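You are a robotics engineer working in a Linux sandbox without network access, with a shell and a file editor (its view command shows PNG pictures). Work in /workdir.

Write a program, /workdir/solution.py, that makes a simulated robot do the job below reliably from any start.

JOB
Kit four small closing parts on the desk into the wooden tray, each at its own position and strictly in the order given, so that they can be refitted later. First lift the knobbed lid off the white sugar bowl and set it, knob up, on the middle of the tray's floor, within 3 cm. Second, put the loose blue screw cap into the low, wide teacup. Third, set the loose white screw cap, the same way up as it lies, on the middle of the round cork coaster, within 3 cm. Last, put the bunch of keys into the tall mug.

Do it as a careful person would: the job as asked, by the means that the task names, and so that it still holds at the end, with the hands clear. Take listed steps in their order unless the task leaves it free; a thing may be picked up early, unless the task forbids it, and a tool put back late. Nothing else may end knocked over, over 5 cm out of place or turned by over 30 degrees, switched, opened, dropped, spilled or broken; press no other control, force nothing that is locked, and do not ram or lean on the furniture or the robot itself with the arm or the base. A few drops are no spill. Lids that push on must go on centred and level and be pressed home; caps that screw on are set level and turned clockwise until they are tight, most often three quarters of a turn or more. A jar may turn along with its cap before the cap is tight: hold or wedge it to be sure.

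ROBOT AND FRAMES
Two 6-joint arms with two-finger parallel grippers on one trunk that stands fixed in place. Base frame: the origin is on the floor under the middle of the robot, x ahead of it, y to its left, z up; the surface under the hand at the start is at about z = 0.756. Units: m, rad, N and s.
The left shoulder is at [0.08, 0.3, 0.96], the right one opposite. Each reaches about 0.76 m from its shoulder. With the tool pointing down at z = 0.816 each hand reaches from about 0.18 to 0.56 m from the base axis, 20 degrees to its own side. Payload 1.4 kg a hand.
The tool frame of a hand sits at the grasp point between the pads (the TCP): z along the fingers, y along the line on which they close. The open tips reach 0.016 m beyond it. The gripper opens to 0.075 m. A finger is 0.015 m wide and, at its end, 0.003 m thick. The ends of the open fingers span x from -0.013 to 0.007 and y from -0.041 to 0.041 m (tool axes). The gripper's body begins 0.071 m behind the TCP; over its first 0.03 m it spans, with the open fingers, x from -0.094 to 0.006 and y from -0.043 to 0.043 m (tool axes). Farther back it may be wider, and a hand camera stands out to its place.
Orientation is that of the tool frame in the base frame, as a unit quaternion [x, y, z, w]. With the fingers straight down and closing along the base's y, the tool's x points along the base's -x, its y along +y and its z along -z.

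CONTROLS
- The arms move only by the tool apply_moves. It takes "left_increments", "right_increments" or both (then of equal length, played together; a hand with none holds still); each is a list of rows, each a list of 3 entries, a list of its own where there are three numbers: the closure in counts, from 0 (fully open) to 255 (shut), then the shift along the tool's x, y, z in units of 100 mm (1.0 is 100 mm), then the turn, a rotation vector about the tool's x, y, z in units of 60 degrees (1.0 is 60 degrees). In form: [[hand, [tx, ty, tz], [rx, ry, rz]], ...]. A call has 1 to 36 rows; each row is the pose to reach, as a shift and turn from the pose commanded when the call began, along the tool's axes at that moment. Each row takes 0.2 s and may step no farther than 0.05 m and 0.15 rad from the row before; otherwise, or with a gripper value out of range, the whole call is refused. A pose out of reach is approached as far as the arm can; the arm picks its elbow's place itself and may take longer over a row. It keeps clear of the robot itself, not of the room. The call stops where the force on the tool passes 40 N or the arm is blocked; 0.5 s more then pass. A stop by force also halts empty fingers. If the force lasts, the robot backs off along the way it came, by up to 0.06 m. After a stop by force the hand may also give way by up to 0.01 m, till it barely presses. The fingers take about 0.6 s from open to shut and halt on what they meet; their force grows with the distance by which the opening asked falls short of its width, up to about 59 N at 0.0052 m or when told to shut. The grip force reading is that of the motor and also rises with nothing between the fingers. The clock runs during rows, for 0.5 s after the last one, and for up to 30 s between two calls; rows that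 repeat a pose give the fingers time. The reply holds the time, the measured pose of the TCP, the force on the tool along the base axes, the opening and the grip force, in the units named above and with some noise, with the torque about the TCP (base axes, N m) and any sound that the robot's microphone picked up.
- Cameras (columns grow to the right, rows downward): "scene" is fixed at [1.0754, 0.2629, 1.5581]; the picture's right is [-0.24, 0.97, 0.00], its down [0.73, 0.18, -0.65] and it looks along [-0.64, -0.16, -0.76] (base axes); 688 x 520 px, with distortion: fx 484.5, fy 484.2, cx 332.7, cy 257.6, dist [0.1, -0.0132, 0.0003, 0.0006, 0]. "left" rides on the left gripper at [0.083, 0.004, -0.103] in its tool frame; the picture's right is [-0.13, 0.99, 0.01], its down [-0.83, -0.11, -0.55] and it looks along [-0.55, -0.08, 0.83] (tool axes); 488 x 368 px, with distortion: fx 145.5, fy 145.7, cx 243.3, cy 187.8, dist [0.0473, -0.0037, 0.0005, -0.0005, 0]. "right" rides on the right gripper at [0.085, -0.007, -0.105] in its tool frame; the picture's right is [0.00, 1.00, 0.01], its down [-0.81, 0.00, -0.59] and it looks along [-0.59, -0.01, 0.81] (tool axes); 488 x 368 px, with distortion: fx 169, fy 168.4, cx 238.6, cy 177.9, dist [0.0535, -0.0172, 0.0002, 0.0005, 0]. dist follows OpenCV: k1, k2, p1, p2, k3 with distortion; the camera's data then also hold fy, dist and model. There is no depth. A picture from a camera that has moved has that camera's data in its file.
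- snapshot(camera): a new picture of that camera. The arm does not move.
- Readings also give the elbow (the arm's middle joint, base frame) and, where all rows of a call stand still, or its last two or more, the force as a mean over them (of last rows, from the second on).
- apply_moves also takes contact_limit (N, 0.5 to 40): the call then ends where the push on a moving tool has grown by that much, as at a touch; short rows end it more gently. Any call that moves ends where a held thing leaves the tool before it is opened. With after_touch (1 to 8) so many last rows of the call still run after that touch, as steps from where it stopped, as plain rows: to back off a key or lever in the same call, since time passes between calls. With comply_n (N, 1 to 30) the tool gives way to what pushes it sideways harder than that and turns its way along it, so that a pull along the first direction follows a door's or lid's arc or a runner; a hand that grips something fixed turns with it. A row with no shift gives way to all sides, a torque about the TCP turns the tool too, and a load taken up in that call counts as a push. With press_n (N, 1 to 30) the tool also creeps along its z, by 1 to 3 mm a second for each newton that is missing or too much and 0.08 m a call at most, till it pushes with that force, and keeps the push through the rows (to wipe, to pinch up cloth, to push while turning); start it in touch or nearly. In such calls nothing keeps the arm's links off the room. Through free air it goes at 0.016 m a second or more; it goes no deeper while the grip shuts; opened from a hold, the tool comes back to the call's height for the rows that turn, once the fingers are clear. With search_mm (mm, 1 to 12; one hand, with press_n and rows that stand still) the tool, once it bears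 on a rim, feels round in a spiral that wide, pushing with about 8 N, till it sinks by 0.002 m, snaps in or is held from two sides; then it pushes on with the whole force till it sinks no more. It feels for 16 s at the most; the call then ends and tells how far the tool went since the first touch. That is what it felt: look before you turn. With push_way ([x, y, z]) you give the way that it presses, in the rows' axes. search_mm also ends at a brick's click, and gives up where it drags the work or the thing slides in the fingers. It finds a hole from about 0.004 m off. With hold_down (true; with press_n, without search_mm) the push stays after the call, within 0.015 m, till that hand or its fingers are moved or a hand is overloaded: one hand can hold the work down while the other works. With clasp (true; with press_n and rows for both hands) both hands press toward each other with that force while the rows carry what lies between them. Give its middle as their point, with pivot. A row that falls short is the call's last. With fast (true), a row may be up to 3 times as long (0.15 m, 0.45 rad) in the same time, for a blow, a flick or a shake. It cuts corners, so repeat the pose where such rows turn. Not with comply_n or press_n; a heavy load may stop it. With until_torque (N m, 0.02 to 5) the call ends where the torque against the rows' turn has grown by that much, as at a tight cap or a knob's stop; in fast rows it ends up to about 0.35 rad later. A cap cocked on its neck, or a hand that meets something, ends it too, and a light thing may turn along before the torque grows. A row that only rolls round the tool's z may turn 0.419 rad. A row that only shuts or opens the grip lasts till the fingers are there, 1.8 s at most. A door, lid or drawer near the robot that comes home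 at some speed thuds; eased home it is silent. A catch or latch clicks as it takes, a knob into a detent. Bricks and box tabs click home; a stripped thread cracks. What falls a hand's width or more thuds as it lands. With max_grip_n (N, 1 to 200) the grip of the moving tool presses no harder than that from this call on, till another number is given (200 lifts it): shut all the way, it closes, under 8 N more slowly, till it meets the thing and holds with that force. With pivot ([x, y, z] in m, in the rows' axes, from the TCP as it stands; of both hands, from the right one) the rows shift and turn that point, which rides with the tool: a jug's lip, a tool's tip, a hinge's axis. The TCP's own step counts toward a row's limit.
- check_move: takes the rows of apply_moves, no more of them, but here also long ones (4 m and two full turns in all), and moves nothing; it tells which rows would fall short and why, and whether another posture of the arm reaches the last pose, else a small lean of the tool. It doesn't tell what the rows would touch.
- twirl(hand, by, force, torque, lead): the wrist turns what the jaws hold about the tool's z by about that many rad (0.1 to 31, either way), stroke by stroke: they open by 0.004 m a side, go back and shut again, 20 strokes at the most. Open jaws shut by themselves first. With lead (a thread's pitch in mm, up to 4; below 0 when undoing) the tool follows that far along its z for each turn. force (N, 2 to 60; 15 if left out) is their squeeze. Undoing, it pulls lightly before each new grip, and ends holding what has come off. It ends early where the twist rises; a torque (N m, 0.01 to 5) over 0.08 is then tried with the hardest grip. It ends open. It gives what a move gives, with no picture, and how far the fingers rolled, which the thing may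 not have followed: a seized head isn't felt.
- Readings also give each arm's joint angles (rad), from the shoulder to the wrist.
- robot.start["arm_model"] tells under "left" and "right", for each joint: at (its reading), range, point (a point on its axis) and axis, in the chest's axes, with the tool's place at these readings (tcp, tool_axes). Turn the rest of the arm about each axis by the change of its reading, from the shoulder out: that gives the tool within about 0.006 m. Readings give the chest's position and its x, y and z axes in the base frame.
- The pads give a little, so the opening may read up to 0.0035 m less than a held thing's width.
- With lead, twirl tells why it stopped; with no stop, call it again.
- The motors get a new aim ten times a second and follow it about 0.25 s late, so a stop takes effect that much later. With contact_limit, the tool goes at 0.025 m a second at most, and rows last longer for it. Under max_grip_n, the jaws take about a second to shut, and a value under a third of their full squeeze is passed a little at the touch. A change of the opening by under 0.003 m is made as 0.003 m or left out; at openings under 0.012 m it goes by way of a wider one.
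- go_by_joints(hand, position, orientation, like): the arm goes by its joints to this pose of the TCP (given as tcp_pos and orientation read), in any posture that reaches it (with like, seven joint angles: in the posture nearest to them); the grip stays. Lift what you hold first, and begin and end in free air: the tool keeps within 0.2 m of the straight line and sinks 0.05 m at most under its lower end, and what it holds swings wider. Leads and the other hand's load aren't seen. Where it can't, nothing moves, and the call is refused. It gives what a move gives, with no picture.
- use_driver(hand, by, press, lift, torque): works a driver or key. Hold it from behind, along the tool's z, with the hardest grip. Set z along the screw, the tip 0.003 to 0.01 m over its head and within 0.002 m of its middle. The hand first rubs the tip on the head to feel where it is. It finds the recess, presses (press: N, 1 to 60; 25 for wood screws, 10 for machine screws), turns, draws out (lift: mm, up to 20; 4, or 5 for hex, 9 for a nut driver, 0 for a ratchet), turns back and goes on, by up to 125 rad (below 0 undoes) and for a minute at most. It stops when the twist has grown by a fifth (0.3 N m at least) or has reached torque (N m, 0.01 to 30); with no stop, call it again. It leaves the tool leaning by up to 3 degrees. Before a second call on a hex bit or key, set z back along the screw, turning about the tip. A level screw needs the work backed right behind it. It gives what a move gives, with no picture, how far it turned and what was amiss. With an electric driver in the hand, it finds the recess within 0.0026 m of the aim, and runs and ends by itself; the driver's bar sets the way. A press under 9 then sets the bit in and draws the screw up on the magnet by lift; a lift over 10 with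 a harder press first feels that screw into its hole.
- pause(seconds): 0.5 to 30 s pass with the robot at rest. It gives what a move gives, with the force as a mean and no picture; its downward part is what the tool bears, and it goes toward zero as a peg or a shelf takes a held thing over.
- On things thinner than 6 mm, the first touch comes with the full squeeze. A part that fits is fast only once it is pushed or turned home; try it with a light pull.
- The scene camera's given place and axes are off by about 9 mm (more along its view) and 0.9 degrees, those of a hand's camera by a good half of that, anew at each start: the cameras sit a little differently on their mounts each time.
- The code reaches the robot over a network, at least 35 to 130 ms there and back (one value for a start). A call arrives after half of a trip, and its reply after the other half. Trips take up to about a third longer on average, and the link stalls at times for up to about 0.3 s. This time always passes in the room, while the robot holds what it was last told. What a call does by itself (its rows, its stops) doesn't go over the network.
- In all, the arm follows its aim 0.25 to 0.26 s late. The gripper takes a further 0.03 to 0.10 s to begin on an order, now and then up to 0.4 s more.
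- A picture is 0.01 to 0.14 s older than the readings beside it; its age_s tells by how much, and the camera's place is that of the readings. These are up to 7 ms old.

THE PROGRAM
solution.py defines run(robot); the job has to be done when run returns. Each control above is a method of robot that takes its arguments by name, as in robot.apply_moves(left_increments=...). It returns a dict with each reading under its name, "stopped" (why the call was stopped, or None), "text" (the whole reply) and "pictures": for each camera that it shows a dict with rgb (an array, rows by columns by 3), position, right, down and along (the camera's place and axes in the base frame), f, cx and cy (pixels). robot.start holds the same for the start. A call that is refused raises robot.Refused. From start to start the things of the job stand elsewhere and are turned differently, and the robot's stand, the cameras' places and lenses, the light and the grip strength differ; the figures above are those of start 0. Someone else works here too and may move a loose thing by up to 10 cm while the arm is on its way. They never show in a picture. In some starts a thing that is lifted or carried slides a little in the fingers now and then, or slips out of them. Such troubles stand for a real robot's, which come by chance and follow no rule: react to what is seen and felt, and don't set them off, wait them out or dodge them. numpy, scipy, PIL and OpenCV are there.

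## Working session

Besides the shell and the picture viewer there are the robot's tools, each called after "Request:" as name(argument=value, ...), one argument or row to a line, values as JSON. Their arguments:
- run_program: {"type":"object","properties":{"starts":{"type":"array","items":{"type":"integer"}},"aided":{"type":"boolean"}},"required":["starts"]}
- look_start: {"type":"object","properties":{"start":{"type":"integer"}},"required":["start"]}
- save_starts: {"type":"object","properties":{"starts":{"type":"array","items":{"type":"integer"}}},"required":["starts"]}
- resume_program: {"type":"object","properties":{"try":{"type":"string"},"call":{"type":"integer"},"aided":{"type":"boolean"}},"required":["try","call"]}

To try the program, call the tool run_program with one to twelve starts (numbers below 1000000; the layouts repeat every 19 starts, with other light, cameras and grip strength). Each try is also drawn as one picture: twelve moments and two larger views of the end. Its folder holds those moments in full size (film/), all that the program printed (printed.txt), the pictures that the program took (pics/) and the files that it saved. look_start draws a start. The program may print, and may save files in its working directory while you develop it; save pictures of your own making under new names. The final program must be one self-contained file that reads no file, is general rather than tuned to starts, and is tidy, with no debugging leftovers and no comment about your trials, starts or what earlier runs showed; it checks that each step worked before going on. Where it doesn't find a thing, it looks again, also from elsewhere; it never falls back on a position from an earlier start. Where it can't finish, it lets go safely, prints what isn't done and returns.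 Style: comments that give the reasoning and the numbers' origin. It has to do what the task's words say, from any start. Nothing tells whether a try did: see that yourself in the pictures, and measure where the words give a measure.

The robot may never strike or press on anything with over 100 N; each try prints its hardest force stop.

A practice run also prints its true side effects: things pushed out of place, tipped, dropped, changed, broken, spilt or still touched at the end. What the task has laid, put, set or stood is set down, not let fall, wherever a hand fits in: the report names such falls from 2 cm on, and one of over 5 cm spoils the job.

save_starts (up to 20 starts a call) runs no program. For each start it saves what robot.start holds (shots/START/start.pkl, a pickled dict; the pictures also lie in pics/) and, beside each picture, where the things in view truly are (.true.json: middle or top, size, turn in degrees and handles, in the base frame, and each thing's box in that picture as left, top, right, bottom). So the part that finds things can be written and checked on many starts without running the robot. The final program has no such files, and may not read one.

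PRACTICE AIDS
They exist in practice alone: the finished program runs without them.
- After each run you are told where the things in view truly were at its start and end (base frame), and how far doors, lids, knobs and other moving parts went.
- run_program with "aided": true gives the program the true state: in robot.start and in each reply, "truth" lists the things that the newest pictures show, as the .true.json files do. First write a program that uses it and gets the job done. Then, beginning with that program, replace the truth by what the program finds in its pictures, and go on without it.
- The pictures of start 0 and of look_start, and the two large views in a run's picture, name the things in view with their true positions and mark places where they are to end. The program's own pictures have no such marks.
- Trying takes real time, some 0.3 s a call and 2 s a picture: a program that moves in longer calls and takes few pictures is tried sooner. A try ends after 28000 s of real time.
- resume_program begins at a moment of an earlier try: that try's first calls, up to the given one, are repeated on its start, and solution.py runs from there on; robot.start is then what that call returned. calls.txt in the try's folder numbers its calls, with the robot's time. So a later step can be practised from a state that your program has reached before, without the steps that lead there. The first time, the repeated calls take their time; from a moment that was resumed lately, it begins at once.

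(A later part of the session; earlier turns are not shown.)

```bash
cd /workdir; cat src/p4_finding.py
```

```text
# ------------------------------------------------------------------------------------- finding

SEARCH_MARGIN = 0.25   # parts lie within 0.1 of the tray, and may be moved or roll farther


def peaks(score, count, apart):
    """Rows and columns of the highest scores, at least that many cells apart."""
    rows, columns = np.nonzero((score == cv2.dilate(score, disc(apart))) & (score > 0))
    order = np.argsort(-score[rows, columns])[:count]
    return list(zip(rows[order], columns[order]))


def smooth_over(values, shown, cells):
    """A local mean of the values that are shown."""
    weight = shown.astype(np.float32)
    if values.ndim == 3:
        weight = np.dstack([weight] * values.shape[2])
    return (cv2.GaussianBlur(values * weight, (0, 0), cells)
            / (cv2.GaussianBlur(weight, (0, 0), cells) + 1e-6))


def find_tray(belief, view):
    """Place and yaw of the tray-sized rectangle that best holds the yellowish cells, or None."""
    grid = Grid((0.6, 0), 0.65, 0.005)
    rgb, shown = view.from_above(belief, grid.at_height(belief["desk"][0] + 0.8 * TRAY_SIDE))
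    red, green, blue = np.moveaxis(rgb.astype(np.float32), -1, 0)
    # The yellowness of the desk stays under 0.1, that of the tray's wood is over 0.2.
    wood = np.clip(((green - blue) / (green + blue + 20) - 0.15) / 0.05, -1, 1)
    wood = np.where((red > green) & (red > 50), wood, -1) * shown
    places = Grid((0, 0), 0.32, grid.cell).places
    best = (0.3, None)
    for yaw in np.radians(np.arange(0, 180, 1.5)):
        beyond = (abs(places @ about(Z, yaw)[:2, :2]) - TRAY_HALF).max(-1)
        kernel = (np.where(abs(beyond) < 0.03, -np.sign(beyond), 0.2 * (beyond < 0))).astype(np.float32)
        score = cv2.filter2D(wood, -1, kernel / abs(kernel).sum(), borderType=cv2.BORDER_CONSTANT)
        if score.max() > best[0]:
            best = score.max(), (grid.places[np.unravel_index(score.argmax(), score.shape)], yaw)
    return best[1]


def has_colour(name, rgb):
    """Whether a colour suits the inside of that thing's rim, under any cast of the light."""
    red, green, blue = np.moveaxis(np.asarray(rgb, float), -1, 0)
    blueness = (blue - red) / (blue + red + 20)
    if name == "blue cap":
        return (blueness > 0.13) & (green > 1.15 * red)
    least = -0.35 if name in CUPS else -0.2   # a cup's inside mirrors the wood
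    return (blueness > least) & (blueness < 0.13) & (green > 0.72 * red) & (green > 45)


def rim_candidates(belief, view, name, rise):
    """Places where a circle like the thing's rim is brighter inside than outside."""
    radius, height = SHAPES[name].rim
    grid = Grid(belief["tray"], TRAY_HALF[0] + SEARCH_MARGIN, 0.002)
    rgb, shown = view.from_above(belief, grid.at_height(belief["desk"][0] + rise + height))
    slopes = gradient(rgb[..., 2], 1.0)
    slopes *= (shown / (norm(slopes, axis=-1) + 3))[..., None]
    places = Grid((0, 0), radius + 0.008, grid.cell).places
    # A cup's rim is a thin bright ring, so it has a second edge toward the shaded inside.
    edges = [(0.003, 1), (-0.003, -0.7)] if name in CUPS else [(0.001, 1)]
    ring = sum(weight * np.exp(-0.5 * ((norm(places, axis=-1) - radius - offset) / 0.0015) ** 2)
               for offset, weight in edges)
    kernel = (-unit(places) * (ring / abs(ring).sum())[..., None]).astype(np.float32)
    score = sum(cv2.filter2D(slopes[..., k], -1, kernel[..., k]) for k in (0, 1))
    coloured = has_colour(name, rgb).astype(np.float32)
    score *= smooth_over(coloured, shown, 0.4 * radius / grid.cell) > 0.6
    score *= (score > 0.2) & (beyond_tray(belief, grid.places) < SEARCH_MARGIN)
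    return [grid.places[cell] for cell in peaks(score, 6, 5)]


def is_taken(belief, view, name, others):
    """Whether the thing's rim, as the view sees it, is really the rim of one of the others."""
    eye = view.camera(belief)[:3, 3]
    ray = apply(thing_pose(belief, name), SHAPES[name].rim[1] * Z) - eye
    for other in others:
        if SHAPES[other].rim:
            middle = apply(thing_pose(belief, other), SHAPES[other].rim[1] * Z)
            if norm(eye + ray * (middle[2] - eye[2]) / ray[2] - middle) < SHAPES[other].rim[0]:
                return True
    return False


def find_round(belief, view, name, confirmed):
    """The best fit of a round thing's whole outline: its quality and its numbers, or None."""
    relief = Relief(belief, without=set(SHAPES) - confirmed)
    starts = [(place, float(floor_rise(belief, place)))
              for place in rim_candidates(belief, view, name, TRAY_FLOOR / 2)]
    if name == "lid":
        starts += [(place, LID_SEAT) for place in rim_candidates(belief, view, name, LID_SEAT)
                   if beyond_tray(belief, place) > 0]
    fits = []
    for place, rise in starts:
        names = [name, "bowl"] if rise == LID_SEAT else [name]
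        if name == "lid" and "bowl" not in (*names, *belief.found):
            continue   # until the bowl has been seen, the lid is looked for on it
        trial = copy.deepcopy(belief)
        for part in names:
            trial.place(part, trial[name] if part == "bowl" else place, rise * (part == name))
            outlines = Outlines(trial, view, [part], relief)
            trial = outlines.fit(trial, trial.mean, (4, 3, 2, 1.5) if part == name else (1.5,), [part])
        support = Outlines(trial, view, names, relief).support(trial)
        hits, shown, _ = np.sum(list(support.values()), 0)
        if (is_confirmed(*support[name]) and hits > 0.6 * shown and abs(trial[name][4] - 1) < 0.1
                and not is_taken(trial, view, name, confirmed)):
            fits.append((hits / (shown + 10) - 2 * abs(trial[name][4] - 1), trial[name]))
    return max(fits, key=lambda fit: fit[0], default=None)


def floor_view(belief, view, grid, name):
    """The bare desk and tray floor from above, where the view shows them steeply enough."""
    bare = copy.copy(belief)
    bare.found = belief.found - {name}
    relief = Relief(bare)
    points = grid.at_height(relief.desk + floor_rise(bare, grid.places) + SHAPES[name].top[1][0] * 0.6)
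    rgb, shown = view.from_above(belief, points, relief)
    shown &= sample(relief.height, relief.grid.cells(points)) < points[..., 2]
    shown &= unit(view.camera(belief)[:3, 3] - points)[..., 2] > 0.45
    shown &= beyond_tray(belief, grid.places) < SEARCH_MARGIN
    return rgb, cv2.erode(shown.astype(np.uint8), disc(round(0.004 / grid.cell))) > 0


def find_coaster(belief, view):
    """The coaster's place, or None. Cork has the tray's colour, but is speckled in all directions."""
    grid = Grid(belief["tray"], 0.3, 0.002)
    rgb, shown = floor_view(belief, view, grid, "coaster")
    red, green, blue = np.moveaxis(cv2.GaussianBlur(rgb.astype(np.float32), (0, 0), 1.5), -1, 0)
    shown &= beyond_tray(belief, grid.places) < 0
    shown &= cv2.erode(((green > 1.1 * blue + 4) & (red > green)).astype(np.uint8), disc(2)) > 0
    if not shown.any():
        return None
    # Speckle is the contrast in the weakest direction: wood grain and edges have only one.
    gx, gy = np.moveaxis(gradient(np.cbrt(rgb[..., 1:].mean(2)), 0.5), -1, 0)
    xx, xy, yy = (smooth_over(product, shown, 1.5) for product in (gx * gx, gx * gy, gy * gy))
    speckle = np.sqrt(np.maximum((xx + yy) / 2 - np.hypot((xx - yy) / 2, xy), 1e-6))
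    cork = np.clip(speckle / np.quantile(speckle[shown], 0.35) - 2.5, -1, 1) * shown   # cork has 4 times wood's
    window = norm(Grid((0, 0), 0.06, grid.cell).places, axis=-1) < COASTER_RADIUS + 0.005
    score = cv2.filter2D(cork.astype(np.float32), -1, (window / window.sum()).astype(np.float32))
    cell = np.unravel_index(score.argmax(), score.shape)
    note("coaster", score[cell], grid.places[cell])
    if score[cell] > 0.5:
        return grid.places[cell]
    # A glimpse past the hand is enough to tell that it still lies where it did.
    if score[cell] > 0.15 and "coaster" in belief.found:
        if norm(grid.places[cell] - belief["coaster"][:2]) < 0.012:
            return belief["coaster"][:2]
    return None


def keys_template(cell, yaw, mirrored):
    """The keys' look from above in the three measures of KEY_LOOKS, and a round window."""
    per_mm, half = 2, 44
    image = np.zeros((2 * half * per_mm + 1,) * 2 + (3,), np.float32)

    def cells(points):
        return np.round((np.array(points) * [1, -1 if mirrored else 1] + half) * per_mm).astype(np.int32)

    cv2.circle(image, cells(KEY_RING[0]).tolist(), round(KEY_RING[1] * per_mm), KEY_LOOKS["steel"], 2)
    for look, blades in KEY_BLADES.items():
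        cv2.polylines(image, cells(blades), False, KEY_LOOKS[look], 8 * per_mm)
    for look, corners in KEY_HEADS.items():
        cv2.fillPoly(image, [cells(corners)], KEY_LOOKS[look])
    places = Grid((0, 0), (half - 2) / 1000, cell).places
    image = sample(cv2.GaussianBlur(image, (0, 0), 600 * cell * per_mm),
                   (1000 * places @ about(Z, yaw)[:2, :2] + half) * per_mm)
    window = (norm(places, axis=-1) < (half - 2) / 1000).astype(np.float32)
    image = (image - image[window > 0].mean(0)) * window[..., None]
    return image / np.sqrt((image ** 2).sum((0, 1))), window


def match_keys(belief, view, grid, yaws, sides):
    """The best correlation of the keys' look with the view: score, place, yaw and mirroring."""
    rgb, shown = floor_view(belief, view, grid, "keys")
    filled = np.where(shown[..., None], rgb, smooth_over(rgb, shown, 0.015 / grid.cell))
    ground = cv2.medianBlur(filled.astype(np.uint8), 2 * round(0.04 / grid.cell) + 1)
    red, green, blue = np.moveaxis(np.log((rgb + np.float32(12)) / (ground + np.float32(12))), -1, 0)
    looks = [np.clip(look, -limit, limit) * shown
             for look, limit in ((blue - red, 1.2), (green - red, 0.6), (green, 0.8))]
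    window = keys_template(grid.cell, 0, False)[1]
    # The small constant keeps a blank patch of wood from correlating by its grain alone.
    scales = [np.sqrt(np.maximum(cv2.filter2D(look ** 2, -1, window)
                                 - cv2.filter2D(look, -1, window) ** 2 / window.sum(), 0)
                      + 0.03 ** 2 * window.sum()) for look in looks]
    on_tray = beyond_tray(belief, grid.places) < 0
    best = (-1,)
    for yaw, mirrored in itertools.product(yaws, sides):
        template = keys_template(grid.cell, yaw, mirrored)[0]
        cool, grey, bright = (cv2.filter2D(looks[k], -1, template[..., k]) / scales[k] for k in range(3))
        # Metal is brighter than the dark desk, but no brighter than the tray.
        score = np.where(on_tray, (cool + grey) / 2, (cool + grey + bright) / 3)
        cell = np.unravel_index(score.argmax(), score.shape)
        if score[cell] > best[0]:
            best = score[cell], grid.places[cell], yaw, mirrored
    return best


def find_keys(belief, view):
    """The keys' place and yaw and whether they lie on their other face, or None."""
    grids = [Grid(belief["tray"], TRAY_HALF[0] + SEARCH_MARGIN, 0.002)]
    if "keys" in belief.found:
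        grids.insert(0, Grid(belief["keys"], 0.08, 0.002))
    for grid in grids:
        _, place, yaw, _ = match_keys(belief, view, grid, np.radians(np.arange(0, 360, 12)), (False, True))
        score, *found = match_keys(belief, view, Grid(place, 0.07, 0.001),
                                   yaw + np.radians(np.arange(-12, 13, 2)), (False, True))
        note("keys", score, found)
        if score > 0.63:
            return found
    return None


class Sight:
    """All that the pictures have told so far."""

    def __init__(self):
        self.belief = Belief()
        self.keys_mirrored = False

    def take_in(self, view, wanted):
        """Update the belief by a view, search it for the wanted things that aren't where they
        were, and return the names of the things that it shows."""
        if view.side:
            self.belief.reset(view.side + " play", np.zeros(6), HAND_PLAY)
        for name in self.belief.found:   # anything may have been nudged since the last picture
            self.belief.loosen(name, [0.0003, 0.0003, 0, 0.0005, 0])
        result = register(self.belief, view) if "tray" in self.belief.found else None
        if view.side is None and (result is None or "tray" not in result[1]):
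            tray = find_tray(self.belief, view)
            if tray is not None:
                self.belief.place("tray", tray[0], 0, tray[1])
                result = register(self.belief, view)
        if result is None:
            if view.side is None:
                return set()
            result = self.belief, set()   # the arm's readings alone place a hand's camera
        if self._search_round(view, *result, wanted):
            result = register(self.belief, view) or result
        self.belief, seen = result
        return seen | self._search_flat(view, wanted)

    def _search_round(self, view, fitted, confirmed, wanted):
        """Find the missing round things, the clearest first, since their rims look alike."""
        confirmed = set(confirmed)
        missing = [name for name in SHAPES if name in wanted and SHAPES[name].rim and name not in confirmed]
        any_found = False
        while missing:
            fits = {name: fit for name in missing if (fit := find_round(fitted, view, name, confirmed))}
            note("round", fits)
            missing = sorted(fits, key=lambda name: -fits[name][0])
            if missing:
                name = missing.pop(0)
                numbers = fits[name][1]
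                on_bowl = name == "lid" and numbers[2] > LID_SEAT / 2
                fitted.place(name, numbers, LID_SEAT if on_bowl else float(floor_rise(fitted, numbers)))
                if on_bowl:
                    fitted.place("bowl", numbers, 0)
                confirmed.add(name)
                self.belief, any_found = fitted, True
        return any_found

    def _search_flat(self, view, wanted):
        seen = set()
        if "coaster" in wanted and (place := find_coaster(self.belief, view)) is not None:
            self.belief.place("coaster", place, TRAY_FLOOR)
            seen.add("coaster")
        if "keys" in wanted and (keys := find_keys(self.belief, view)) is not None:
            place, yaw, self.keys_mirrored = keys
            self.belief.place("keys", place, float(floor_rise(self.belief, place)), yaw)
            seen.add("keys")
        return seen
```

```bash
cd /workdir; cat src/p5_planning.py
```

```text
# ------------------------------------------------------------------------------------ planning

# goal: where it belongs.           slack: how far from the goal's middle it may be set.
# hull: its lowest outer points.    grip: the spot between the pads, and its width there.
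# band: the heights from the fingertips up to the top of what they pinch.
# force: the squeeze; thin caps give under a hard one.
Part = namedtuple("Part", "goal slack hull grip width band force")
CAP_HULL = np.vstack([circle(CAP_RADIUS, 0, 12), circle(CAP_RADIUS, CAP_HEIGHT, 12)])
LID_HULL = np.vstack([circle(0.039, 0.006, 24), circle(0.031, 0, 24)])
PARTS = {
    "lid": Part("tray", 0.02, LID_HULL, (0, 0), KNOB_WIDTH, (0.022, 0.037), 40),
    "blue cap": Part("teacup", 0.016, CAP_HULL, (0, 0), 2 * CAP_RADIUS, (0.002, CAP_HEIGHT), 22),
    "white cap": Part("coaster", 0.018, CAP_HULL, (0, 0), 2 * CAP_RADIUS, (0.002, CAP_HEIGHT), 22),
    "keys": Part("mug", 0.009, np.pad(KEY_HULL, ((0, 0), (0, 1))), (-0.0035, -0.0013), 0.045,
                 (0, 0.004), 60),
}
HOVER = 0.045        # how high over its grip or release the hand stops to look
LET_GO = 0.005       # how much wider than a part the jaws open to free it
LEAST_REACH = 0.003  # room to the arm's limits that a pose needs, for the last corrections
MARGINS = np.array([0.002, 0.004, 0.006, 0.010, 0.016])

Grip = namedtuple("Grip", "cost side tool gap held")
Release = namedtuple("Release", "cost tool hover")


class Obstacles:
    """The relief with all that else may be in a hand's way, padded by each of the margins."""

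    def __init__(self, belief, without=()):
        relief = Relief(belief, without)
        self.grid, places = relief.grid, relief.grid.places
        height = relief.height

        def raise_to(where, level):
            height[where] = np.maximum(height[where], level)

        # The crossbar that carries the arms.
        raise_to((places[..., 0] < 0.17) & (abs(places[..., 1]) < 0.44), 0.87)
        # Glasses and the like aren't looked for: assume them behind the tray and well beside it.
        along, across = np.moveaxis(tray_coordinates(belief, places), -1, 0)
        behind = across * tray_coordinates(belief, (0, 0))[1] < 0
        beside = (abs(along) > TRAY_HALF[0] + 0.2) & (abs(across) < TRAY_HALF[1])
        raise_to((behind & (beyond_tray(belief, places) > 0.02)) | beside, relief.desk + 0.12)
        # Nor are the cups' handles: they reach 0.037 beyond the rim and end 0.008 below it.
        for cup in belief.found & set(CUPS):
            radius, rim = SHAPES[cup].rim
            out = norm(places - belief[cup][:2], axis=-1) - radius
            raise_to((out > 0) & (out < 0.037), apply(thing_pose(belief, cup), (rim - 0.008) * Z)[2])
        self.padded = np.dstack([cv2.dilate(height, disc(round(m / self.grid.cell))) for m in MARGINS])

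    def headroom(self, tools, points):
        """How far points that ride on each tool can sink, with each margin of room at their sides."""
        placed = apply(tools.astype(np.float32), points.astype(np.float32))
        cells = np.clip(self.grid.cells(placed) + 0.5, 0, len(self.padded) - 1).astype(int)
        return (placed[..., 2:] - self.padded[cells[..., 1], cells[..., 0]]).min(-2)

    def clearance(self, tools, points, touching=False):
        """The widest margin that is free all round; touching points need none underneath."""
        return (MARGINS * (self.headroom(tools, points) > (-0.002 if touching else MARGINS))).max(-1)


def shortage(room, least, scale):
    """A cost of 1 at the least room that will do; it fades with more and is endless with less."""
    return np.where(room >= least, np.exp((least - np.maximum(room, least)) / scale), np.inf)


def spread_of(a, b):
    """How far poses lie apart, with a radian counted as 0.1 m."""
    return norm(difference(a, b) * np.repeat([0.1, 1], 3), axis=-1)


class Planner:
    """Chooses how to grip a part and how to let go of it. Costs of about 1 mark real risks."""

    def __init__(self, belief, name, arms):
        self.belief, self.name, self.part, self.arms = belief, name, PARTS[name], arms
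        self.obstacles = Obstacles(belief, without=[name])

    def reach_cost(self, side, tools, hover):
        """Grows near the arm's limits, at the pose and above it, and a little with the way there,
        so that a hand that already hovers over a good pose keeps to it."""
        above = shifted(tools, np.multiply.outer(hover, Z))
        room = np.minimum(*(solve_arm(side, self.belief.read_tool(side, t))[1] for t in (tools, above)))
        away = spread_of(above, self.belief.true_tool(side, self.arms[side].read))
        return shortage(room, LEAST_REACH, 0.008) + 0.3 * np.minimum(away / 0.03, 1)

    def grips(self, side, lean, headings):
        """The best grip with level jaws at this lean, or None."""
        thing, part = thing_pose(self.belief, self.name), self.part
        size = self.belief[self.name][4]
        pad = fill(FINGER, 0.002) * [1, 0, 1] @ leaning(0, lean).T
        lowest = pad[:, 2].min()
        pinch = [pad[pad[:, 2] < lowest + np.ptp(part.band), 0].mean(), 0, lowest]
        tools = pose(leaning(headings, lean),
                     apply(thing, [*part.grip, part.band[0]]) - about(Z, headings) @ pinch)
        # A leaning finger stands on its corner, so the lower the part, the less of it the pad meets.
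        costs = (self.reach_cost(side, tools, HOVER) + lean ** 2 * 0.008 / np.ptp(part.band)
                 + 0.1 * (1 - np.cos(headings - heading_to(side, thing[:3, 3]))))
        options = []
        for spare, risk in ((0.018, 0), (0.010, 0.3)):
            gap = size * part.width + spare
            fingers, rest = hand_points(gap, self.arms[side].mount)
            cost = (costs + risk + shortage(self.obstacles.clearance(tools, fingers, True), 0.002, 0.002)
                    + shortage(self.obstacles.clearance(tools, rest), 0.004, 0.004))
            best = cost.argmin()
            options.append(Grip(cost[best], side, tools[best], gap, inv(tools[best]) @ thing))
        return cheapest(options)

    def renew(self, grip):
        """The same grip on the part as it is now believed to lie, or None if it no longer fits."""
        jaws = grip.held[1, :3]
        heading = self.belief[self.name][3] + np.arctan2(-jaws[0], jaws[1])
        return self.grips(grip.side, level_lean(grip.held), np.array([heading]))

    def release(self, side, held, goal, in_cup):
        """The best pose in which to let go of a part that sits at pose held in the tool, or None."""
        part, obstacles = self.part, self.obstacles
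        leans = np.radians(np.arange(0, 86, 4)) if in_cup else level_lean(held) + np.radians([0, -3, 3, -6, 6])
        turn, lean = combinations(np.radians(np.arange(-60, 61, 15 if in_cup else 7.5)), leans)
        axes = leaning(heading_to(side, goal) + turn, lean)
        offsets = np.vstack([np.zeros(3), circle(0.4, 0, 6), circle(0.7, 0, 8), circle(1, 0, 8)])
        offsets = part.slack * offsets @ about(Z, heading_to(side, goal)).T
        hull = apply(held, part.hull)
        tools = pose(axes, goal + 0.02 * Z - axes @ hull.mean(0))
        near, offset = combinations(np.flatnonzero(solve_arm(side, tools)[1] > -0.03), range(len(offsets)))
        if len(near) == 0:
            return None
        tools = shifted(tools[near], offsets[offset])
        # Lower each pose until the part, the opened fingers or the rest of the hand would touch.
        fingers, rest = hand_points(part.width + LET_GO, self.arms[side].mount)
        sink = np.min([obstacles.headroom(tools, hull)[:, int(self.name == "keys")],
                       obstacles.headroom(tools, fingers)[:, int(self.name == "keys")],
                       obstacles.headroom(tools, rest)[:, 2] - MARGINS[2] - 1e-4], 0)
        tools = shifted(tools, -sink[:, None] * Z)
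        heights = apply(tools, hull)[..., 2] - goal[2]
        tilt = np.arccos(np.clip(tools[:, 2, :3] @ unit(held[:3, 2]), -1, 1))
        hover = np.full(len(tools), HOVER)
        if in_cup:
            hover = np.maximum(SHAPES[part.goal].rim[1] + 0.012 - heights.min(1), 0.02)
        if in_cup and self.name == "keys":
            # Lying flat they span the mug, so they have to go in steeply.
            cost = (heights.mean(1) - 0.09) / 0.04 + (np.maximum(np.radians(60) - tilt, 0) / 0.35) ** 2
        else:
            fall = (heights.mean(1) - part.hull[:, 2].mean()) / (0.02 if in_cup else 0.006)
            cost = np.where(in_cup | (fall < 2.5), fall ** 2, np.inf) + (tilt / (1.5 if in_cup else 0.2)) ** 2
        cost += (self.reach_cost(side, tools, hover) + 0.1 * turn[near] ** 2
                 + shortage(obstacles.clearance(tools, rest), 0.004, 0.004)
                 + (0.3 if in_cup else 0.8) * (norm(offsets[offset], axis=-1) / part.slack) ** 2)
        best = cost.argmin()
        return cheapest([Release(cost[best], tools[best], hover[best])])

    def transfer(self, goal, in_cup):
        """The grip that, together with its best release at the goal, costs least; or None."""
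        grips = []
        for side, lean in itertools.product(SIDES, np.radians(np.arange(0, 61, 4))):
            if self.name == "keys":   # across their heads, from either end
                ranges = [self.belief["keys"][3] + end + np.radians([0]) for end in (0, np.pi)]
            else:
                ranges = [np.radians(np.arange(-180, 180, 6))]
            grips += [grip for headings in ranges if (grip := self.grips(side, lean, headings))]
        best = None
        for grip in sorted(grips, key=lambda option: option.cost):
            if best is None or grip.cost < best.cost:
                if release := self.release(grip.side, grip.held, goal, in_cup):
                    best = cheapest([best, grip._replace(cost=grip.cost + release.cost)])
        return best


def level_lean(held):
    """The lean at which a part that sits at this pose in the tool is level."""
    return np.arctan2(-held[0, 2], -held[2, 2])


def cheapest(options):
    return min((option for option in options if option and np.isfinite(option.cost)),
               key=lambda option: option.cost, default=None)


def goal_of(belief, name):
    """The middle of the surface on which a part is to end."""
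    goal = PARTS[name].goal
    height = CUP_FLOOR if goal in CUPS else COASTER_HEIGHT if goal == "coaster" else TRAY_FLOOR
    return apply(thing_pose(belief, goal), height * Z)
```

```bash
cd /workdir; cat src/p6_moving.py
```

```text
# -------------------------------------------------------------------------------------- moving

ROW_SHIFT, ROW_TURN = 0.03, 0.12   # a calm pace, well inside a row's limits of 0.05 and 0.15
ROWS_PER_CALL = 36
LEAD_LIMIT = np.repeat([0.05, 0.016], 3)


class Setback(Exception):
    """Something didn't go as planned; the step may be tried again."""


def in_rows(way):
    """Poses along a way (a function of fractions from 0 to 1), one for each row."""
    for count in itertools.count(1):
        poses = way(np.linspace(0, 1, count + 1)[:, None])
        steps = difference(poses[1:], poses[:-1])
        if norm(steps[:, :3], axis=1).max() <= ROW_TURN and norm(steps[:, 3:], axis=1).max() <= ROW_SHIFT:
            return list(poses[1:])


def straight_way(a, b):
    return in_rows(lambda part: nudged(a, part * difference(b, a)))


def joint_way(side, a, b):
    """The way on which all joints turn evenly; it never leaves their ranges."""
    start, end = solve_arm(side, a)[0], solve_arm(side, b)[0]
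    return in_rows(lambda part: tool_pose(side, start + part * (end - start)))


def lowest_clear_way(side, start, end, is_clear):
    """Up, across and down again, no higher than needed: what slips then falls least far."""
    for rise in np.arange(0, 0.2, 0.015):
        level = min(start[2, 3], end[2, 3]) + rise
        stops = [start] + [shifted(p, max(level - p[2, 3], 0) * Z) for p in (start, end)] + [end]
        legs = [(a, b) for a, b in zip(stops, stops[1:]) if spread_of(a, b) > 0] or [(start, end)]
        way = np.array([start] + [p for a, b in legs for p in joint_way(side, a, b)])
        if is_clear(np.concatenate([way[1:], nudged(way[:-1], difference(way[1:], way[:-1]) / 2)])):
            break
    return list(way[1:])


class Arm:
    """One arm; poses are as it reads them."""

    def __init__(self, robot, side):
        self.robot, self.side, self.reply = robot, side, robot.start
        self.commanded = self.read   # rows count from here, not from where the arm has got to
        self.lead = np.zeros(6)      # how far the command has to run ahead, against friction
        self.opening = FULL_GAP
        self.given_mount = self.mount = inv(self.read) @ View(robot.start["pictures"][side]).given
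        self.calibrated = False

    @property
    def read(self):
        return pose(Rotation.from_quat(self.reply[self.side + "_orientation"]).as_matrix(),
                    self.reply[self.side + "_tcp_pos"])

    @property
    def gap(self):
        return self.reply[self.side + "_finger_gap"]

    def follow(self, poses, **options):
        counts = round(255 * (1 - self.opening / FULL_GAP))
        poses = straight_way(self.commanded, poses[0]) + poses[1:]
        # Far beyond its limits the arm would take another posture and sweep the desk on the way.
        if solve_arm(self.side, np.array(poses))[1].min() < -0.025:
            self.lead[:] = 0
            raise Setback(f"the {self.side} arm can't reach its pose")
        for first in range(0, len(poses), ROWS_PER_CALL):
            part = np.array(poses[first:first + ROWS_PER_CALL])
            rows = [[counts, (step[:3, 3] / 0.1).tolist(), (rotation_vector(step[:3, :3]) / (np.pi / 3)).tolist()]
                    for step in inv(self.commanded) @ part]
            self.reply = self.robot.apply_moves(**{self.side + "_increments": rows}, **options)
            self.commanded = self.read if self.reply["stopped"] else part[-1]
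            note("move", self, len(rows))
            if self.reply["stopped"]:
                self.lead[:] = 0
                raise Setback(f"the {self.side} arm was stopped: {self.reply['stopped']}")

    def travel(self, way):
        self.lead[:] = 0
        self.follow(way)

    def set_jaws(self, opening, rest_rows=1, **options):
        self.opening = min(opening, FULL_GAP)
        self.follow([self.commanded] * (1 + rest_rows), **options)

    def home_in(self, target, tries=1):
        """Go straight to a pose and make up for what friction holds back; gives the miss left."""
        for _ in range(tries):
            self.follow([nudged(target, self.lead)])
            miss = difference(target, self.read)
            if norm(miss[3:]) < 0.0012 and norm(miss[:3]) < 0.015:
                break
            # Friction accounts for about 0.006; the cap keeps a blocked hand's push to some newtons.
            self.lead = np.clip(self.lead + miss, -LEAD_LIMIT, LEAD_LIMIT)
        return miss[3:]

    def lower_to(self, target):
        """Come down on a pose in shrinking stages, so that the last ones need no correction."""
        height = self.read[2, 3] - target[2, 3]
        for stage, tries in ((height, 3), (0.04, 2), (0.022, 3), (0.011, 2), (0.005, 1), (0, 2)):
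            if stage <= height:
                miss = self.home_in(shifted(target, stage * Z), tries)
                note("stage", stage, miss)
                if miss[2] < -0.007:
                    break
        return self.read[2, 3] - target[2, 3]

    def rise(self, height):
        """Straight up, as far as the joints allow."""
        way = [shifted(self.read, h * Z) for h in np.arange(0.008, height + 0.008, 0.008)]
        self.travel([self.read] + [p for p in way if solve_arm(self.side, p)[1] > -0.005])

    def blocks(self, belief):
        """Corners of the hand's and the links' blocks, as they truly stand."""
        tool = belief.true_tool(self.side, self.read)
        joints = arm_points(self.side, solve_arm(self.side, tool)[0])
        aside = unit(np.cross(Z, joints[0] - ARM_AXIS[self.side]))
        links = [a + block([0, -1, -1], [1, 1, 1]) @ [b - a, 0.04 * aside, 0.04 * unit(np.cross(b - a, aside))]
                 for a, b in zip(joints, joints[1:])]
        return links + [apply(tool, part) for part in gripper_blocks(self.gap) + rear_blocks(self.mount)]
```

```bash
cd /workdir; cat src/p7_job.py
```

```text
# ------------------------------------------------------------------------------------- the job

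ATTEMPTS = 6
WELL_PLACED = 0.026   # the task's 0.03, less what the pictures may be off
STEPS = {"lid": "the lid on the middle of the tray", "blue cap": "the blue cap into the teacup",
         "white cap": "the white cap on the coaster", "keys": "the keys into the mug"}

Load = namedtuple("Load", "name arm held gap")


class Job:
    def __init__(self, robot):
        self.robot = robot
        self.arms = {side: Arm(robot, side) for side in SIDES}
        self.sight = Sight()
        self.load = None        # the part that is in a hand
        self.dropped_in = set()  # parts let go of inside their cups, where they hardly show
        self.done = []

    @property
    def belief(self):
        return self.sight.belief

    # --- looking

    def snap(self, arm=None):
        camera = arm.side if arm else "scene"
        view = View(self.robot.snapshot(camera=camera)["pictures"][camera])
        if arm:
            view.side, view.tool = arm.side, view.given @ inv(arm.given_mount)
        return view

    def take_in(self, view, wanted):
        """Blank out the robot and its load in a view, and pass the rest to the sight."""
        if view.side:
            view.mount = self.arms[view.side].mount
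        camera = view.camera(self.belief)
        for side, arm in self.arms.items():
            tool = self.belief.true_tool(side, view.tool if side == view.side else arm.read)
            blocks = ([apply(tool, part) for part in gripper_blocks(arm.gap)] if side == view.side
                      else arm.blocks(self.belief))
            if self.load and self.load.arm is arm:
                hull = PARTS[self.load.name].hull
                blocks.append(apply(tool @ self.load.held, block(hull.min(0), hull.max(0) + 0.006 * Z)))
            for corners in blocks:
                view.cover(camera, corners)
        note("before", self, view, wanted)
        seen = self.sight.take_in(view, set(wanted))
        note("view", self, view, wanted, seen)
        return seen

    def look(self, arm, wanted):
        """The hand's own picture comes last, since it best tells where things are from the hand."""
        return self.take_in(self.snap(), wanted) | self.take_in(self.snap(arm), wanted)

    def look_down_on(self, arm, place, height, roll=0.0):
        """Bring a hand's camera over a place, or as near as the arm reaches."""
        heading = heading_to(arm.side, place)
        out = np.clip(norm(place[:2] - ARM_AXIS[arm.side][:2]), 0.3, 0.56)
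        tcp = ARM_AXIS[arm.side] * [1, 1, 0] + about(Z, heading) @ [out, 0, self.belief["desk"][0] + height]
        tools = pose(leaning(heading, np.radians(np.arange(5, 61, 5)), roll), tcp)
        self.travel(arm, tools[np.minimum(solve_arm(arm.side, tools)[1], 0.015).argmax()])

    def calibrate(self, arm):
        """Three views of the tray at different rolls give the camera's seat and the joints' errors."""
        middle = self.belief["tray"][:2]
        place = middle + 0.16 * unit(ARM_AXIS[arm.side][:2] - middle)
        arm.set_jaws(FULL_GAP)
        views = []
        for roll in np.radians([-55, 55, 0, -30, 30]):
            self.look_down_on(arm, place, 0.2, roll)
            views.append(self.snap(arm))
            if len(views) >= 3 and (mount := fit_mount(views, arm.given_mount)) is not None:
                arm.mount = mount
                break
        else:
            self.belief.loosen(arm.side + " seat", [0.005] * 6)
        note("mount", arm)
        for view in views:
            self.take_in(view, ())
        arm.calibrated = True

    def search(self, names):
        """Look for things by the scene camera, then from over each half of the tray and of the
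        desk before it, until all have shown. Gives those that haven't."""
        everything = set(SHAPES) - self.dropped_in | set(names)
        missing = set(names) - self.take_in(self.snap(), everything)
        if "tray" not in self.belief.found:
            raise Setback("the tray isn't in sight")
        front = np.sign(tray_coordinates(self.belief, (0, 0))[1])
        spots = [apply(thing_pose(self.belief, "tray"), [along, front * across, 0])
                 for across, along in ((0.22, 0), (0.22, -0.2), (0.22, 0.2), (0, 0.13), (0, -0.13))]
        for spot in spots:
            if missing:
                arm = self.nearest_arm(spot)
                self.make_ready(arm)
                arm.set_jaws(FULL_GAP)
                self.look_down_on(arm, spot, 0.14)
                missing -= self.take_in(self.snap(arm), missing)
        return missing

    # --- moving about

    def nearest_arm(self, place):
        return self.arms[min(SIDES, key=lambda side: norm(place[:2] - ARM_AXIS[side][:2]))]

    def true_tool(self, arm):
        return self.belief.true_tool(arm.side, arm.read)

    def travel(self, arm, tool):
        points = np.vstack(hand_points(max(arm.gap, arm.opening), arm.mount))
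        if self.load and self.load.arm is arm:
            points = np.vstack([points, apply(self.load.held, PARTS[self.load.name].hull)])
        obstacles = Obstacles(self.belief)
        # Where an end of the way is tight itself, the way can be no roomier.
        need = max(obstacles.clearance(np.array([self.true_tool(arm), tool]), points).min(), 0.006)

        def is_clear(poses):
            return obstacles.clearance(self.belief.true_tool(arm.side, poses), points).min() >= need

        arm.travel(lowest_clear_way(arm.side, arm.read, self.belief.read_tool(arm.side, tool), is_clear))

    def park(self, arm):
        """Draw the hand back, high over the desk and out of the scene camera's way."""
        rest = pose(leaning(0, np.radians(15)), ARM_AXIS[arm.side] + [0.22, 0, 0.06])
        if spread_of(arm.read, rest) > 0.03:
            up = shifted(arm.read, max(self.belief["desk"][0] + 0.2 - arm.read[2, 3], 0) * Z)
            arm.travel(joint_way(arm.side, arm.read, up) + joint_way(arm.side, up, rest))

    def make_ready(self, arm):
        for other in self.arms.values():
            if other is not arm:
                self.park(other)
        if not arm.calibrated:
            self.calibrate(arm)

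    # --- handling the parts

    def hover_over(self, name):
        """Bring a hand over the part until its picture confirms the planned grip."""
        goal = PARTS[name].goal
        for _ in range(5):
            grip = Planner(self.belief, name, self.arms).transfer(goal_of(self.belief, name), goal in CUPS)
            note("grip", name, grip)
            if grip is None:
                raise Setback(f"no hand can take the {name} to the {goal}")
            arm = self.arms[grip.side]
            self.make_ready(arm)
            planned_for = thing_pose(self.belief, name)
            arm.opening = grip.gap
            self.travel(arm, shifted(grip.tool, HOVER * Z))
            if name not in self.look(arm, {name}):
                raise Setback(f"the {name} went out of sight")
            now = thing_pose(self.belief, name)
            if abs(apply(now, PARTS[name].hull) - apply(planned_for, PARTS[name].hull)).max() < 0.012:
                if grip := Planner(self.belief, name, self.arms).renew(grip):
                    return grip
        raise Setback(f"the {name} didn't stay in place")

    def pick_up(self, name):
        grip, part = self.hover_over(name), PARTS[name]
        arm, tool = self.arms[grip.side], grip.tool
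        if name == "keys":
            # They are so flat that the tips have to touch the desk, first on the side of the key
            # that lies undermost.
            thin_side = thing_pose(self.belief, name)[:3, 1] * (1 if self.sight.keys_mirrored else -1)
            tool = nudged(tool, np.r_[0.03 * np.cross(Z, thin_side), -0.002 * Z])
        arm.opening = grip.gap
        if arm.lower_to(self.belief.read_tool(arm.side, tool)) > 0.007:
            raise Setback(f"the fingers met something over the {name}")
        note("down", self, arm, name)
        arm.set_jaws(0, 3, max_grip_n=part.force)
        if not 0.6 * part.width - 0.0035 < arm.gap < part.width + 0.007:
            raise Setback(f"the fingers missed the {name}")
        held = inv(self.true_tool(arm)) @ thing_pose(self.belief, name)
        held[1, 3] -= apply(held, [*part.grip, np.mean(part.band)])[1]   # the jaws centre it
        self.load = Load(name, arm, held, arm.gap)
        self.belief.found.discard(name)
        arm.rise(HOVER)
        self.check_load()

    def check_load(self):
        if self.load.arm.gap < 0.4 * self.load.gap:
            raise Setback(f"the {self.load.name} slipped out")

    def put_down(self):
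        name, arm, held, _ = self.load
        goal = PARTS[name].goal
        seen_from = None
        for _ in range(5):
            place = goal_of(self.belief, name)
            release = Planner(self.belief, name, self.arms).release(arm.side, held, place, goal in CUPS)
            note("release", name, release)
            if release is None:
                raise Setback(f"the {goal} is out of the {arm.side} hand's reach")
            hover = shifted(release.tool, release.hover * Z)
            if seen_from is not None and spread_of(hover, seen_from) < 0.025:
                return self.let_go(release, goal in CUPS)
            self.travel(arm, hover)
            self.check_load()
            seen_from = hover if goal in self.look(arm, {goal}) else None
            if seen_from is None:
                self.park(arm)
                if goal not in self.look(arm, {goal}):
                    raise Setback(f"the {goal} went out of sight")
        raise Setback(f"the {goal} didn't stay in place")

    def let_go(self, release, in_cup):
        name, arm, _, _ = self.load
        # On a flat goal, aim a little low: the soft arm then sets the part down with a light touch.
        target = shifted(release.tool, 0 if in_cup else -0.001 * Z)
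        short = arm.lower_to(self.belief.read_tool(arm.side, target))
        self.check_load()
        if short > 0.015:
            raise Setback(f"the {name} met something on the way down")
        note("down", self, arm, name)
        arm.set_jaws(arm.gap + 0.002 + LET_GO, 3)
        self.load = None
        if in_cup:
            self.dropped_in.add(name)
        note("down", self, arm, name)
        arm.rise(release.hover)

    def recover(self):
        """After a setback: free the fingers unless they still hold their part, and back off."""
        if self.load and self.load.arm.gap < 0.4 * self.load.gap:
            self.load = None
        for arm in self.arms.values():
            if arm.opening == 0 and not self.load:
                arm.set_jaws(arm.gap + 0.012)
            if arm.read[2, 3] < self.belief["desk"][0] + 0.15:
                arm.rise(HOVER)

    def is_in_place(self, name):
        """Whether, with the hands drawn back, the pictures show this step done."""
        for arm in self.arms.values():
            self.park(arm)
        goal = PARTS[name].goal
        if name in self.dropped_in:
            if name not in self.take_in(self.snap(), {name, goal}):
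                return True
        elif missing := self.search({name, goal}):
            raise Setback(f"the {' and the '.join(missing)} can't be found")
        off = norm(self.belief[name][:2] - self.belief[goal][:2])
        note("off", name, off)
        if goal not in CUPS:
            return off < WELL_PLACED
        if off < SHAPES[goal].rim[0]:
            self.belief.found.discard(name)
            self.dropped_in.add(name)
            return True
        self.dropped_in.discard(name)
        return False

    def do_step(self, name):
        for _ in range(ATTEMPTS):
            try:
                if not self.load:
                    if self.is_in_place(name):
                        return True
                    self.pick_up(name)
                self.put_down()
            except Setback as setback:
                print(f"Setback: {setback}.")
                self.recover()
        return False


def run(robot):
    job = Job(robot)
    for name in STEPS:
        if not job.do_step(name):
            break
        job.done.append(name)
    for arm in job.arms.values():
        job.park(arm)
    undone = [text for name, text in STEPS.items() if name not in job.done]
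    print("Not done: " + "; ".join(undone) + "." if undone else "All four parts are kitted.")
```

```bash
cd /workdir/dev; cat ed.py hooks.py lg.sh sv.py; echo ------; cat e2.py; echo -----; cat e1.py; echo ----; cat exp2.py; cat vu.py
```

```text
def sub(p,*pairs):
    import glob
    p=glob.glob(f'/workdir/src/{p}_*.py')[0];s=open(p).read()
    for a,b in pairs:
        if isinstance(a,tuple):
            assert s.count(a[0])==1,(p,a,s.count(a[0]))
            i=s.index(a[0]);j=s.index(a[1],i) if a[1] else len(s);s=s[:i]+b+s[j:]
        else:
            assert s.count(a)==1,(p,a,s.count(a))
            s=s.replace(a,b)
    open(p,'w').write(s)
"""Development logging for sol.note."""
import sol,pickle,time,copy,numpy as np,cv2,os
from sol import *
def overlay(b,view,scale=2):
    im=cv2.resize(view.rgb,None,fx=scale,fy=scale,interpolation=cv2.INTER_CUBIC);cam=view.camera(b)
    cs,_=cv2.findContours(cv2.resize(view.covered,None,fx=scale,fy=scale),cv2.RETR_LIST,cv2.CHAIN_APPROX_SIMPLE);cv2.drawContours(im,cs,-1,(120,0,120),1)
    for n in b.found:
        F=thing_pose(b,n)
        P=np.vstack([e[0] for e in SHAPES[n].outline(apply(inv(F),cam[:3,3]))]) if SHAPES[n].outline else circle(.05,.006,24) if n=='coaster' else PARTS['keys'].hull
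        for p in view.project(cam,apply(F,P)): cv2.circle(im,tuple(((p+.5)*scale-.5).round().astype(int).tolist()),1,(0,255,0),-1)
    return im
def install(robot):
    F=open('log.txt','w');t0=time.time();count=[0];os.makedirs('views',exist_ok=True);truth=[robot.start.get('truth')]
    def P(*a): print(f'{time.time()-t0:4.0f}',*a,file=F,flush=True)
    mm=lambda v:(np.asarray(v)*1000).round(1).tolist()
    ang=lambda T:f'lean {np.degrees(np.arccos(np.clip(-T[2,2],-1,1))):.0f} head {np.degrees(np.arctan2(-T[0,1],T[1,1])):.0f} at {mm(T[:3,3])}'
    def note(k,*a):
        if k=='move':
            arm=a[0];r=arm.reply;truth[0]=r.get('truth')
            extra={k:v for k,v in r.items() if not k.startswith(('left','right','chest')) and k not in('text','pictures','truth','time_s') and v}
            P('   mv',arm.side[0],a[1],f"t{r['time_s']}",'at',mm(arm.read[:3,3]),'lag',mm(difference(arm.commanded,arm.read)),'gap',arm.gap,'F',r[arm.side+'_contact_force'],extra or '')
        elif k=='stage': P('  stage',mm(a[0]),mm(a[1]))
        elif k=='before':
            job,view,wanted=a;count[0]+=1;v=copy.copy(view);v.gradients=None;v.rgb=cv2.imencode('.png',view.rgb)[1];v.covered=cv2.imencode('.png',view.covered)[1]
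            pickle.dump((job.sight,v,wanted,truth[0]),open(f'views/{count[0]:02d}.pkl','wb'))
        elif k=='view':
            job,view,wanted,seen=a;b=job.belief
            P('VIEW',count[0],view.side or 'scene','miss',set(wanted)-seen or '','seen',''.join(sorted(n[:2]+' ' for n in seen)),'desk',mm(b['desk']),{n:mm(b[n][:3]) for n in wanted if n in seen} if len(wanted)<3 else '',('J',np.degrees(b[view.side+' joints']).round(1).tolist(),'play',mm(b[view.side+' play'])) if view.side else '')
        elif k=='mount': P('MOUNT',a[0].side,mm(difference(a[0].mount,a[0].given_mount)))
        elif k=='grip': g=a[1];P('GRIP',a[0],g and (g.side,round(float(g.cost),2),ang(g.tool),mm(g.gap)))
        elif k=='release': g=a[1];P('RELEASE',a[0],g and (round(float(g.cost),2),ang(g.tool),mm(g.hover)))
        elif k=='down':
            job,arm,name=a;P('DOWN',name,ang(job.true_tool(arm)),'desk',mm(job.belief['desk']))
            if os.path.exists('/workdir/dev/SNAP'):
                v=job.snap(arm);v.mount=arm.mount;cv2.imwrite(f'views/{count[0]:02d}_{time.time()-t0:03.0f}.jpg',v.rgb[...,::-1])
        elif k=='round': 
            if a[0]: P('  round',{n:(round(float(v[0]),2),mm(v[1][:3])) for n,v in a[0].items()})
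        else: P(' ',k,*a)
    sol.note=note
def run(robot):
    install(robot);sol.run(robot)
def load_view(run,k):
    import glob
    s,v,w,tr=pickle.load(open(glob.glob(f'/workdir/runs/{run}/views/{k:02d}.pkl')[-1],'rb'))
    v.rgb=cv2.imdecode(v.rgb,-1);v.covered=cv2.imdecode(v.covered,-1);v.gradients=[gradient(v.rgb[...,1]),gradient(v.rgb[...,2])]
    return s,v,w,tr
#!/bin/bash
# lg.sh run 'from-pattern' nlines [all]
f=$(ls -d /workdir/runs/$1 | tail -1)/log.txt
sed -n "/$2/,\$p" $f | ( [ -n "$4" ] && cat || grep -v -E ' mv .*\] $|stage [0-9]+\.|  round|  coaster' ) | sed -E "s/\('J'.*//; s/np.float64//; s/array//; s/([0-9]\.[0-9]{3})[0-9]+/\1/g; s/, /,/g; s/ +/ /g" | cut -c1-170 | head -$3
# sv.py run k k k ... : overlays of stored views (after taking them in); 'd' = the down snapshots
import sys,glob
from hooks import *
from vu import *
run=sys.argv[1];ims=[];L=[]
for k in sys.argv[2:]:
    if k[0]=='d':
        for f in sorted(glob.glob(f'/workdir/runs/{run}/views/{k[1:]}*.jpg')): ims.append(gamma(cv2.imread(f)[...,::-1],0.75));L.append(f[-10:])
    else:
        s,v,w,tr=load_view(run,int(k));sol.note=lambda *a:print(k,a[0],a[1] if a[0]!='round' else {n:round(x[0],2) for n,x in a[1].items()});print(k,s.take_in(v,set(w)));ims.append(overlay(s.belief,v,1.5 if v.side else 1.1));L.append(k)
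sheet(ims,'a',3 if len(ims)>4 else 2,L)
------
import sys,pickle,json,time,sol,types
from sol import *
from e1 import truth
def true_belief(i):
    th=[]
    for c in('scene','left','right'): th+=json.load(open(f'/workdir/shots/{i}/pics/000_{c}.true.json'))['things']
    T=truth(th);b=Belief();z=T['tray'][0][2];b.mean[0]=z
    for n in('tray','teacup','mug','lid','coaster','keys'): t=T[n][0];b.place(n,t,max(t[2]-z,0),t[3])
    b.place('bowl',b['lid'],0)
    c=sorted(T['cap'],key=lambda t:tray_coordinates(b,t)[0]);b.place('white cap',c[0],0);b.place('blue cap',c[-1],0)
    d=pickle.load(open(f'/workdir/shots/{i}/start.pkl','rb'))
    arms={}
    for s in SIDES:
        r=pose(Rotation.from_quat(d[s+'_orientation']).as_matrix(),d[s+'_tcp_pos'])
        arms[s]=types.SimpleNamespace(read=r,mount=inv(r)@View(d['pictures'][s]).given)
    return b,arms
def describe(b,n,arms):
    t=time.time();P=Planner(b,n,arms);goal=goal_of(b,n);cup=PARTS[n].goal in CUPS;g=P.transfer(goal,cup)
    if g is None: return f'{n[0]} NONE'
    r=P.release(g.side,g.held,goal,cup);ln=lambda T:round(np.degrees(np.arccos(-T[2,2])));th=r.tool@g.held;H=apply(th,PARTS[n].hull)
    return f'{n[0]} {g.side[0].upper()} {g.cost-r.cost-.3:.1f}+{r.cost-.3:.1f} ln{ln(g.tool)}/{ln(r.tool)} o{norm(H.mean(0)[:2]-goal[:2])*1000:.0f} f{(H[:,2].min()-goal[2])*1000:.0f} t{np.degrees(np.arccos(min(1,th[2,2]))):.0f} {time.time()-t:.0f}s'
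if __name__=='__main__':
  for i in map(int,sys.argv[1:]):
    b,arms=true_belief(i);o=[]
    for n in PARTS:
        o.append(describe(b,n,arms));g=goal_of(b,n)
        if PARTS[n].goal in CUPS: b.found.discard(n)
        else: b.place(n,g,g[2]-b['desk'][0])
    print(i,' | '.join(o),flush=True)
-----
import sys,pickle,json,time,numpy as np,sol
from sol import *
np.set_printoptions(precision=1,suppress=True,linewidth=200)
def truth(tr):
    o={};caps=[]
    for t in tr:
        k={'wooden tray':'tray','teacup':'teacup','mug':'mug','bottle cap':'cap','sugar bowl lid':'lid','sugar bowl':'bowl','coaster':'coaster','bunch of keys':'keys'}.get(t['name'])
        if k is None or t['centre'][2]>0.94: continue
        c=np.array(t['centre']);yaw=np.radians(t['yaw']);c[2]=t['foot_top_z'][0];c-=about(Z,yaw)[:,0]*dict(teacup=0.0118,mug=0.0181).get(k,0)
        o.setdefault(k,[]).append(np.r_[c,yaw,t.get('tilt',0)])
    return o
def errors(b,tr,align=True):
    T=truth(tr);t=T['tray'][0];e=b['tray'];dy=(t[3]-e[3]+np.pi/2)%np.pi-np.pi/2;o={}
    for n in sorted(b.found):
        k='cap' if 'cap' in n else n
        if k not in T or n=='tray': continue
        p=t[:2]+about(Z,dy)[:2,:2]@(b[n][:2]-e[:2]) if align else b[n][:2]
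        o[n]=round(min(norm(p-q[:2]) for q in T[k])*1000,1)
        if n=='keys': o['kyaw']=round(np.degrees((b[n][3]+dy-T[k][0][3]+np.pi)%(2*np.pi)-np.pi))
    return {k:float(v) for k,v in o.items()}
if __name__=='__main__':
  for i in map(int,sys.argv[1:]):
    d=pickle.load(open(f'/workdir/shots/{i}/start.pkl','rb'));tr=json.load(open(f'/workdir/shots/{i}/pics/000_scene.true.json'))['things']
    N=[];sol.note=lambda *a:N.append(a)
    t=time.time();s=Sight();seen=s.take_in(View(d['pictures']['scene']),set(SHAPES))
    r=[a[1] for a in N if a[0]=='round']
    print(i,f'{time.time()-t:.0f}s','miss',set(SHAPES)-seen,' '.join(f'{k[:4]} {v}' for k,v in errors(s.belief,tr).items()),'|',' '.join(f'{a[0][0]}{a[1]:.2f}' for a in N if a[0]!='round'),' '.join(f'{k[0]}{v[0]:.2f}' for k,v in r[0].items()) if r else '')
----
import hooks,sol
from sol import *
HOLDS=dict(heads=((-0.0035,-0.0013),0,0.045,0.016),brass=((0.025,0.0005),0,0.008,0.010),top=((0.019,0.0245),35,0.008,0.012),ring=((-0.023,-0.001),0,0.025,0.012))
def run(robot):
    hooks.install(robot);job=Job(robot);F=open('exp.txt','w')
    for a in job.arms.values(): job.park(a)
    job.search({'keys'});arm=job.nearest_arm(job.belief['keys']);job.make_ready(arm)
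    def tk():
        t=[t for t in robot.snapshot(camera=arm.side)['truth'] if 'keys' in t['name']]
        return t and (t[0]['centre'],t[0]['yaw'],t[0]['tilt'])
    for hold,lean,force in TRIALS:
      try:
        p,ang,w,sp=HOLDS[hold];lean=np.radians(lean)
        def T():
            th=thing_pose(job.belief,'keys');h=job.belief['keys'][3]+np.radians(ang)
            pad=fill(FINGER,0.002)*[1,0,1]@leaning(0,lean).T;lo=pad[:,2].min();pinch=[pad[pad[:,2]<lo+0.004,0].mean(),0,lo]
            h=h+np.array([0,np.pi]);t=pose(leaning(h,lean),apply(th,[*p,0])-about(Z,h)@pinch);r=solve_arm(arm.side,t)[1];t=t[r.argmax()]
            if r.max()<0 or Obstacles(job.belief,['keys']).clearance(t[None],hand_points(0.06,arm.mount)[1])[0]<0.004: raise Setback('unreachable')
            return nudged(t,np.r_[0.02*np.cross(Z,-th[:3,1])*(hold=='heads'),-0.001*Z])
        job.park(arm);assert not job.search({'keys'});arm.opening=0.06;job.travel(arm,shifted(T(),HOVER*Z))
        if 'keys' not in job.take_in(job.snap(arm),{'keys'}): print('lost',end=' ',file=F)
        arm.opening=w+sp;t=T();k0=tk();short=arm.lower_to(job.belief.read_tool(arm.side,t));z=arm.read[2,3]
        arm.set_jaws(0,4,max_grip_n=force);g=arm.gap;dz=arm.read[2,3]-z;arm.rise(0.05);k1=tk();here=arm.read
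        hi=pose(leaning(heading_to(arm.side,t[:3,3]),1.3),t[:3,3]+[0.12,-0.03,0.2]);arm.travel(joint_way(arm.side,arm.read,hi));k2=tk()
        arm.travel(joint_way(arm.side,arm.read,here));k3=tk();g2=arm.gap
        arm.lower_to(job.belief.read_tool(arm.side,shifted(t,0.002*Z)));arm.set_jaws(g2+0.007,2);arm.rise(0.05)
        print(hold,round(np.degrees(lean)),force,f'short {short*1e3:.1f} dz {dz*1e3:.1f} gap',g,g2,k0,k1,k2 and k2[2],k3,file=F,flush=True)
      except Setback as e:
        print(hold,force,e,file=F,flush=True);job.recover()
TRIALS=[('heads',4,12),('heads',20,12),('heads',20,7),('brass',4,20),('brass',20,20),('brass',35,20),('top',10,20),('top',30,20),('brass',20,40),('ring',10,15),('heads',20,20)]
import cv2,numpy as np,pickle,glob
def load(n):
    return pickle.load(open(glob.glob(f'/workdir/runs/{n}/log.pkl')[0],'rb'))
def sheet(ims,name,cols=3,labels=None):
    h=max(i.shape[0] for i in ims);w=max(i.shape[1] for i in ims);rows=(len(ims)+cols-1)//cols
    S=np.zeros((rows*h,cols*w,3),np.uint8)
    for k,i in enumerate(ims):
        i=np.ascontiguousarray(i if i.ndim==3 else np.dstack([i]*3)).astype(np.uint8)
        if labels is not None: cv2.putText(i,str(labels[k]),(3,14),0,0.5,(255,255,0),1)
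        S[k//cols*h:k//cols*h+i.shape[0],k%cols*w:k%cols*w+i.shape[1]]=i
    cv2.imwrite(f'/workdir/v/{name}.png',S[...,::-1])
def zoom(im,c,r,s):
    M=np.array([[s,0,-s*(c[0]-r)],[0,s,-s*(c[1]-r)]],float)
    return cv2.warpAffine(im,M,(int(2*r*s),int(2*r*s)),flags=cv2.INTER_CUBIC)
def gamma(im,g=0.6): return (255*(im/255.)**g).astype(np.uint8)
```

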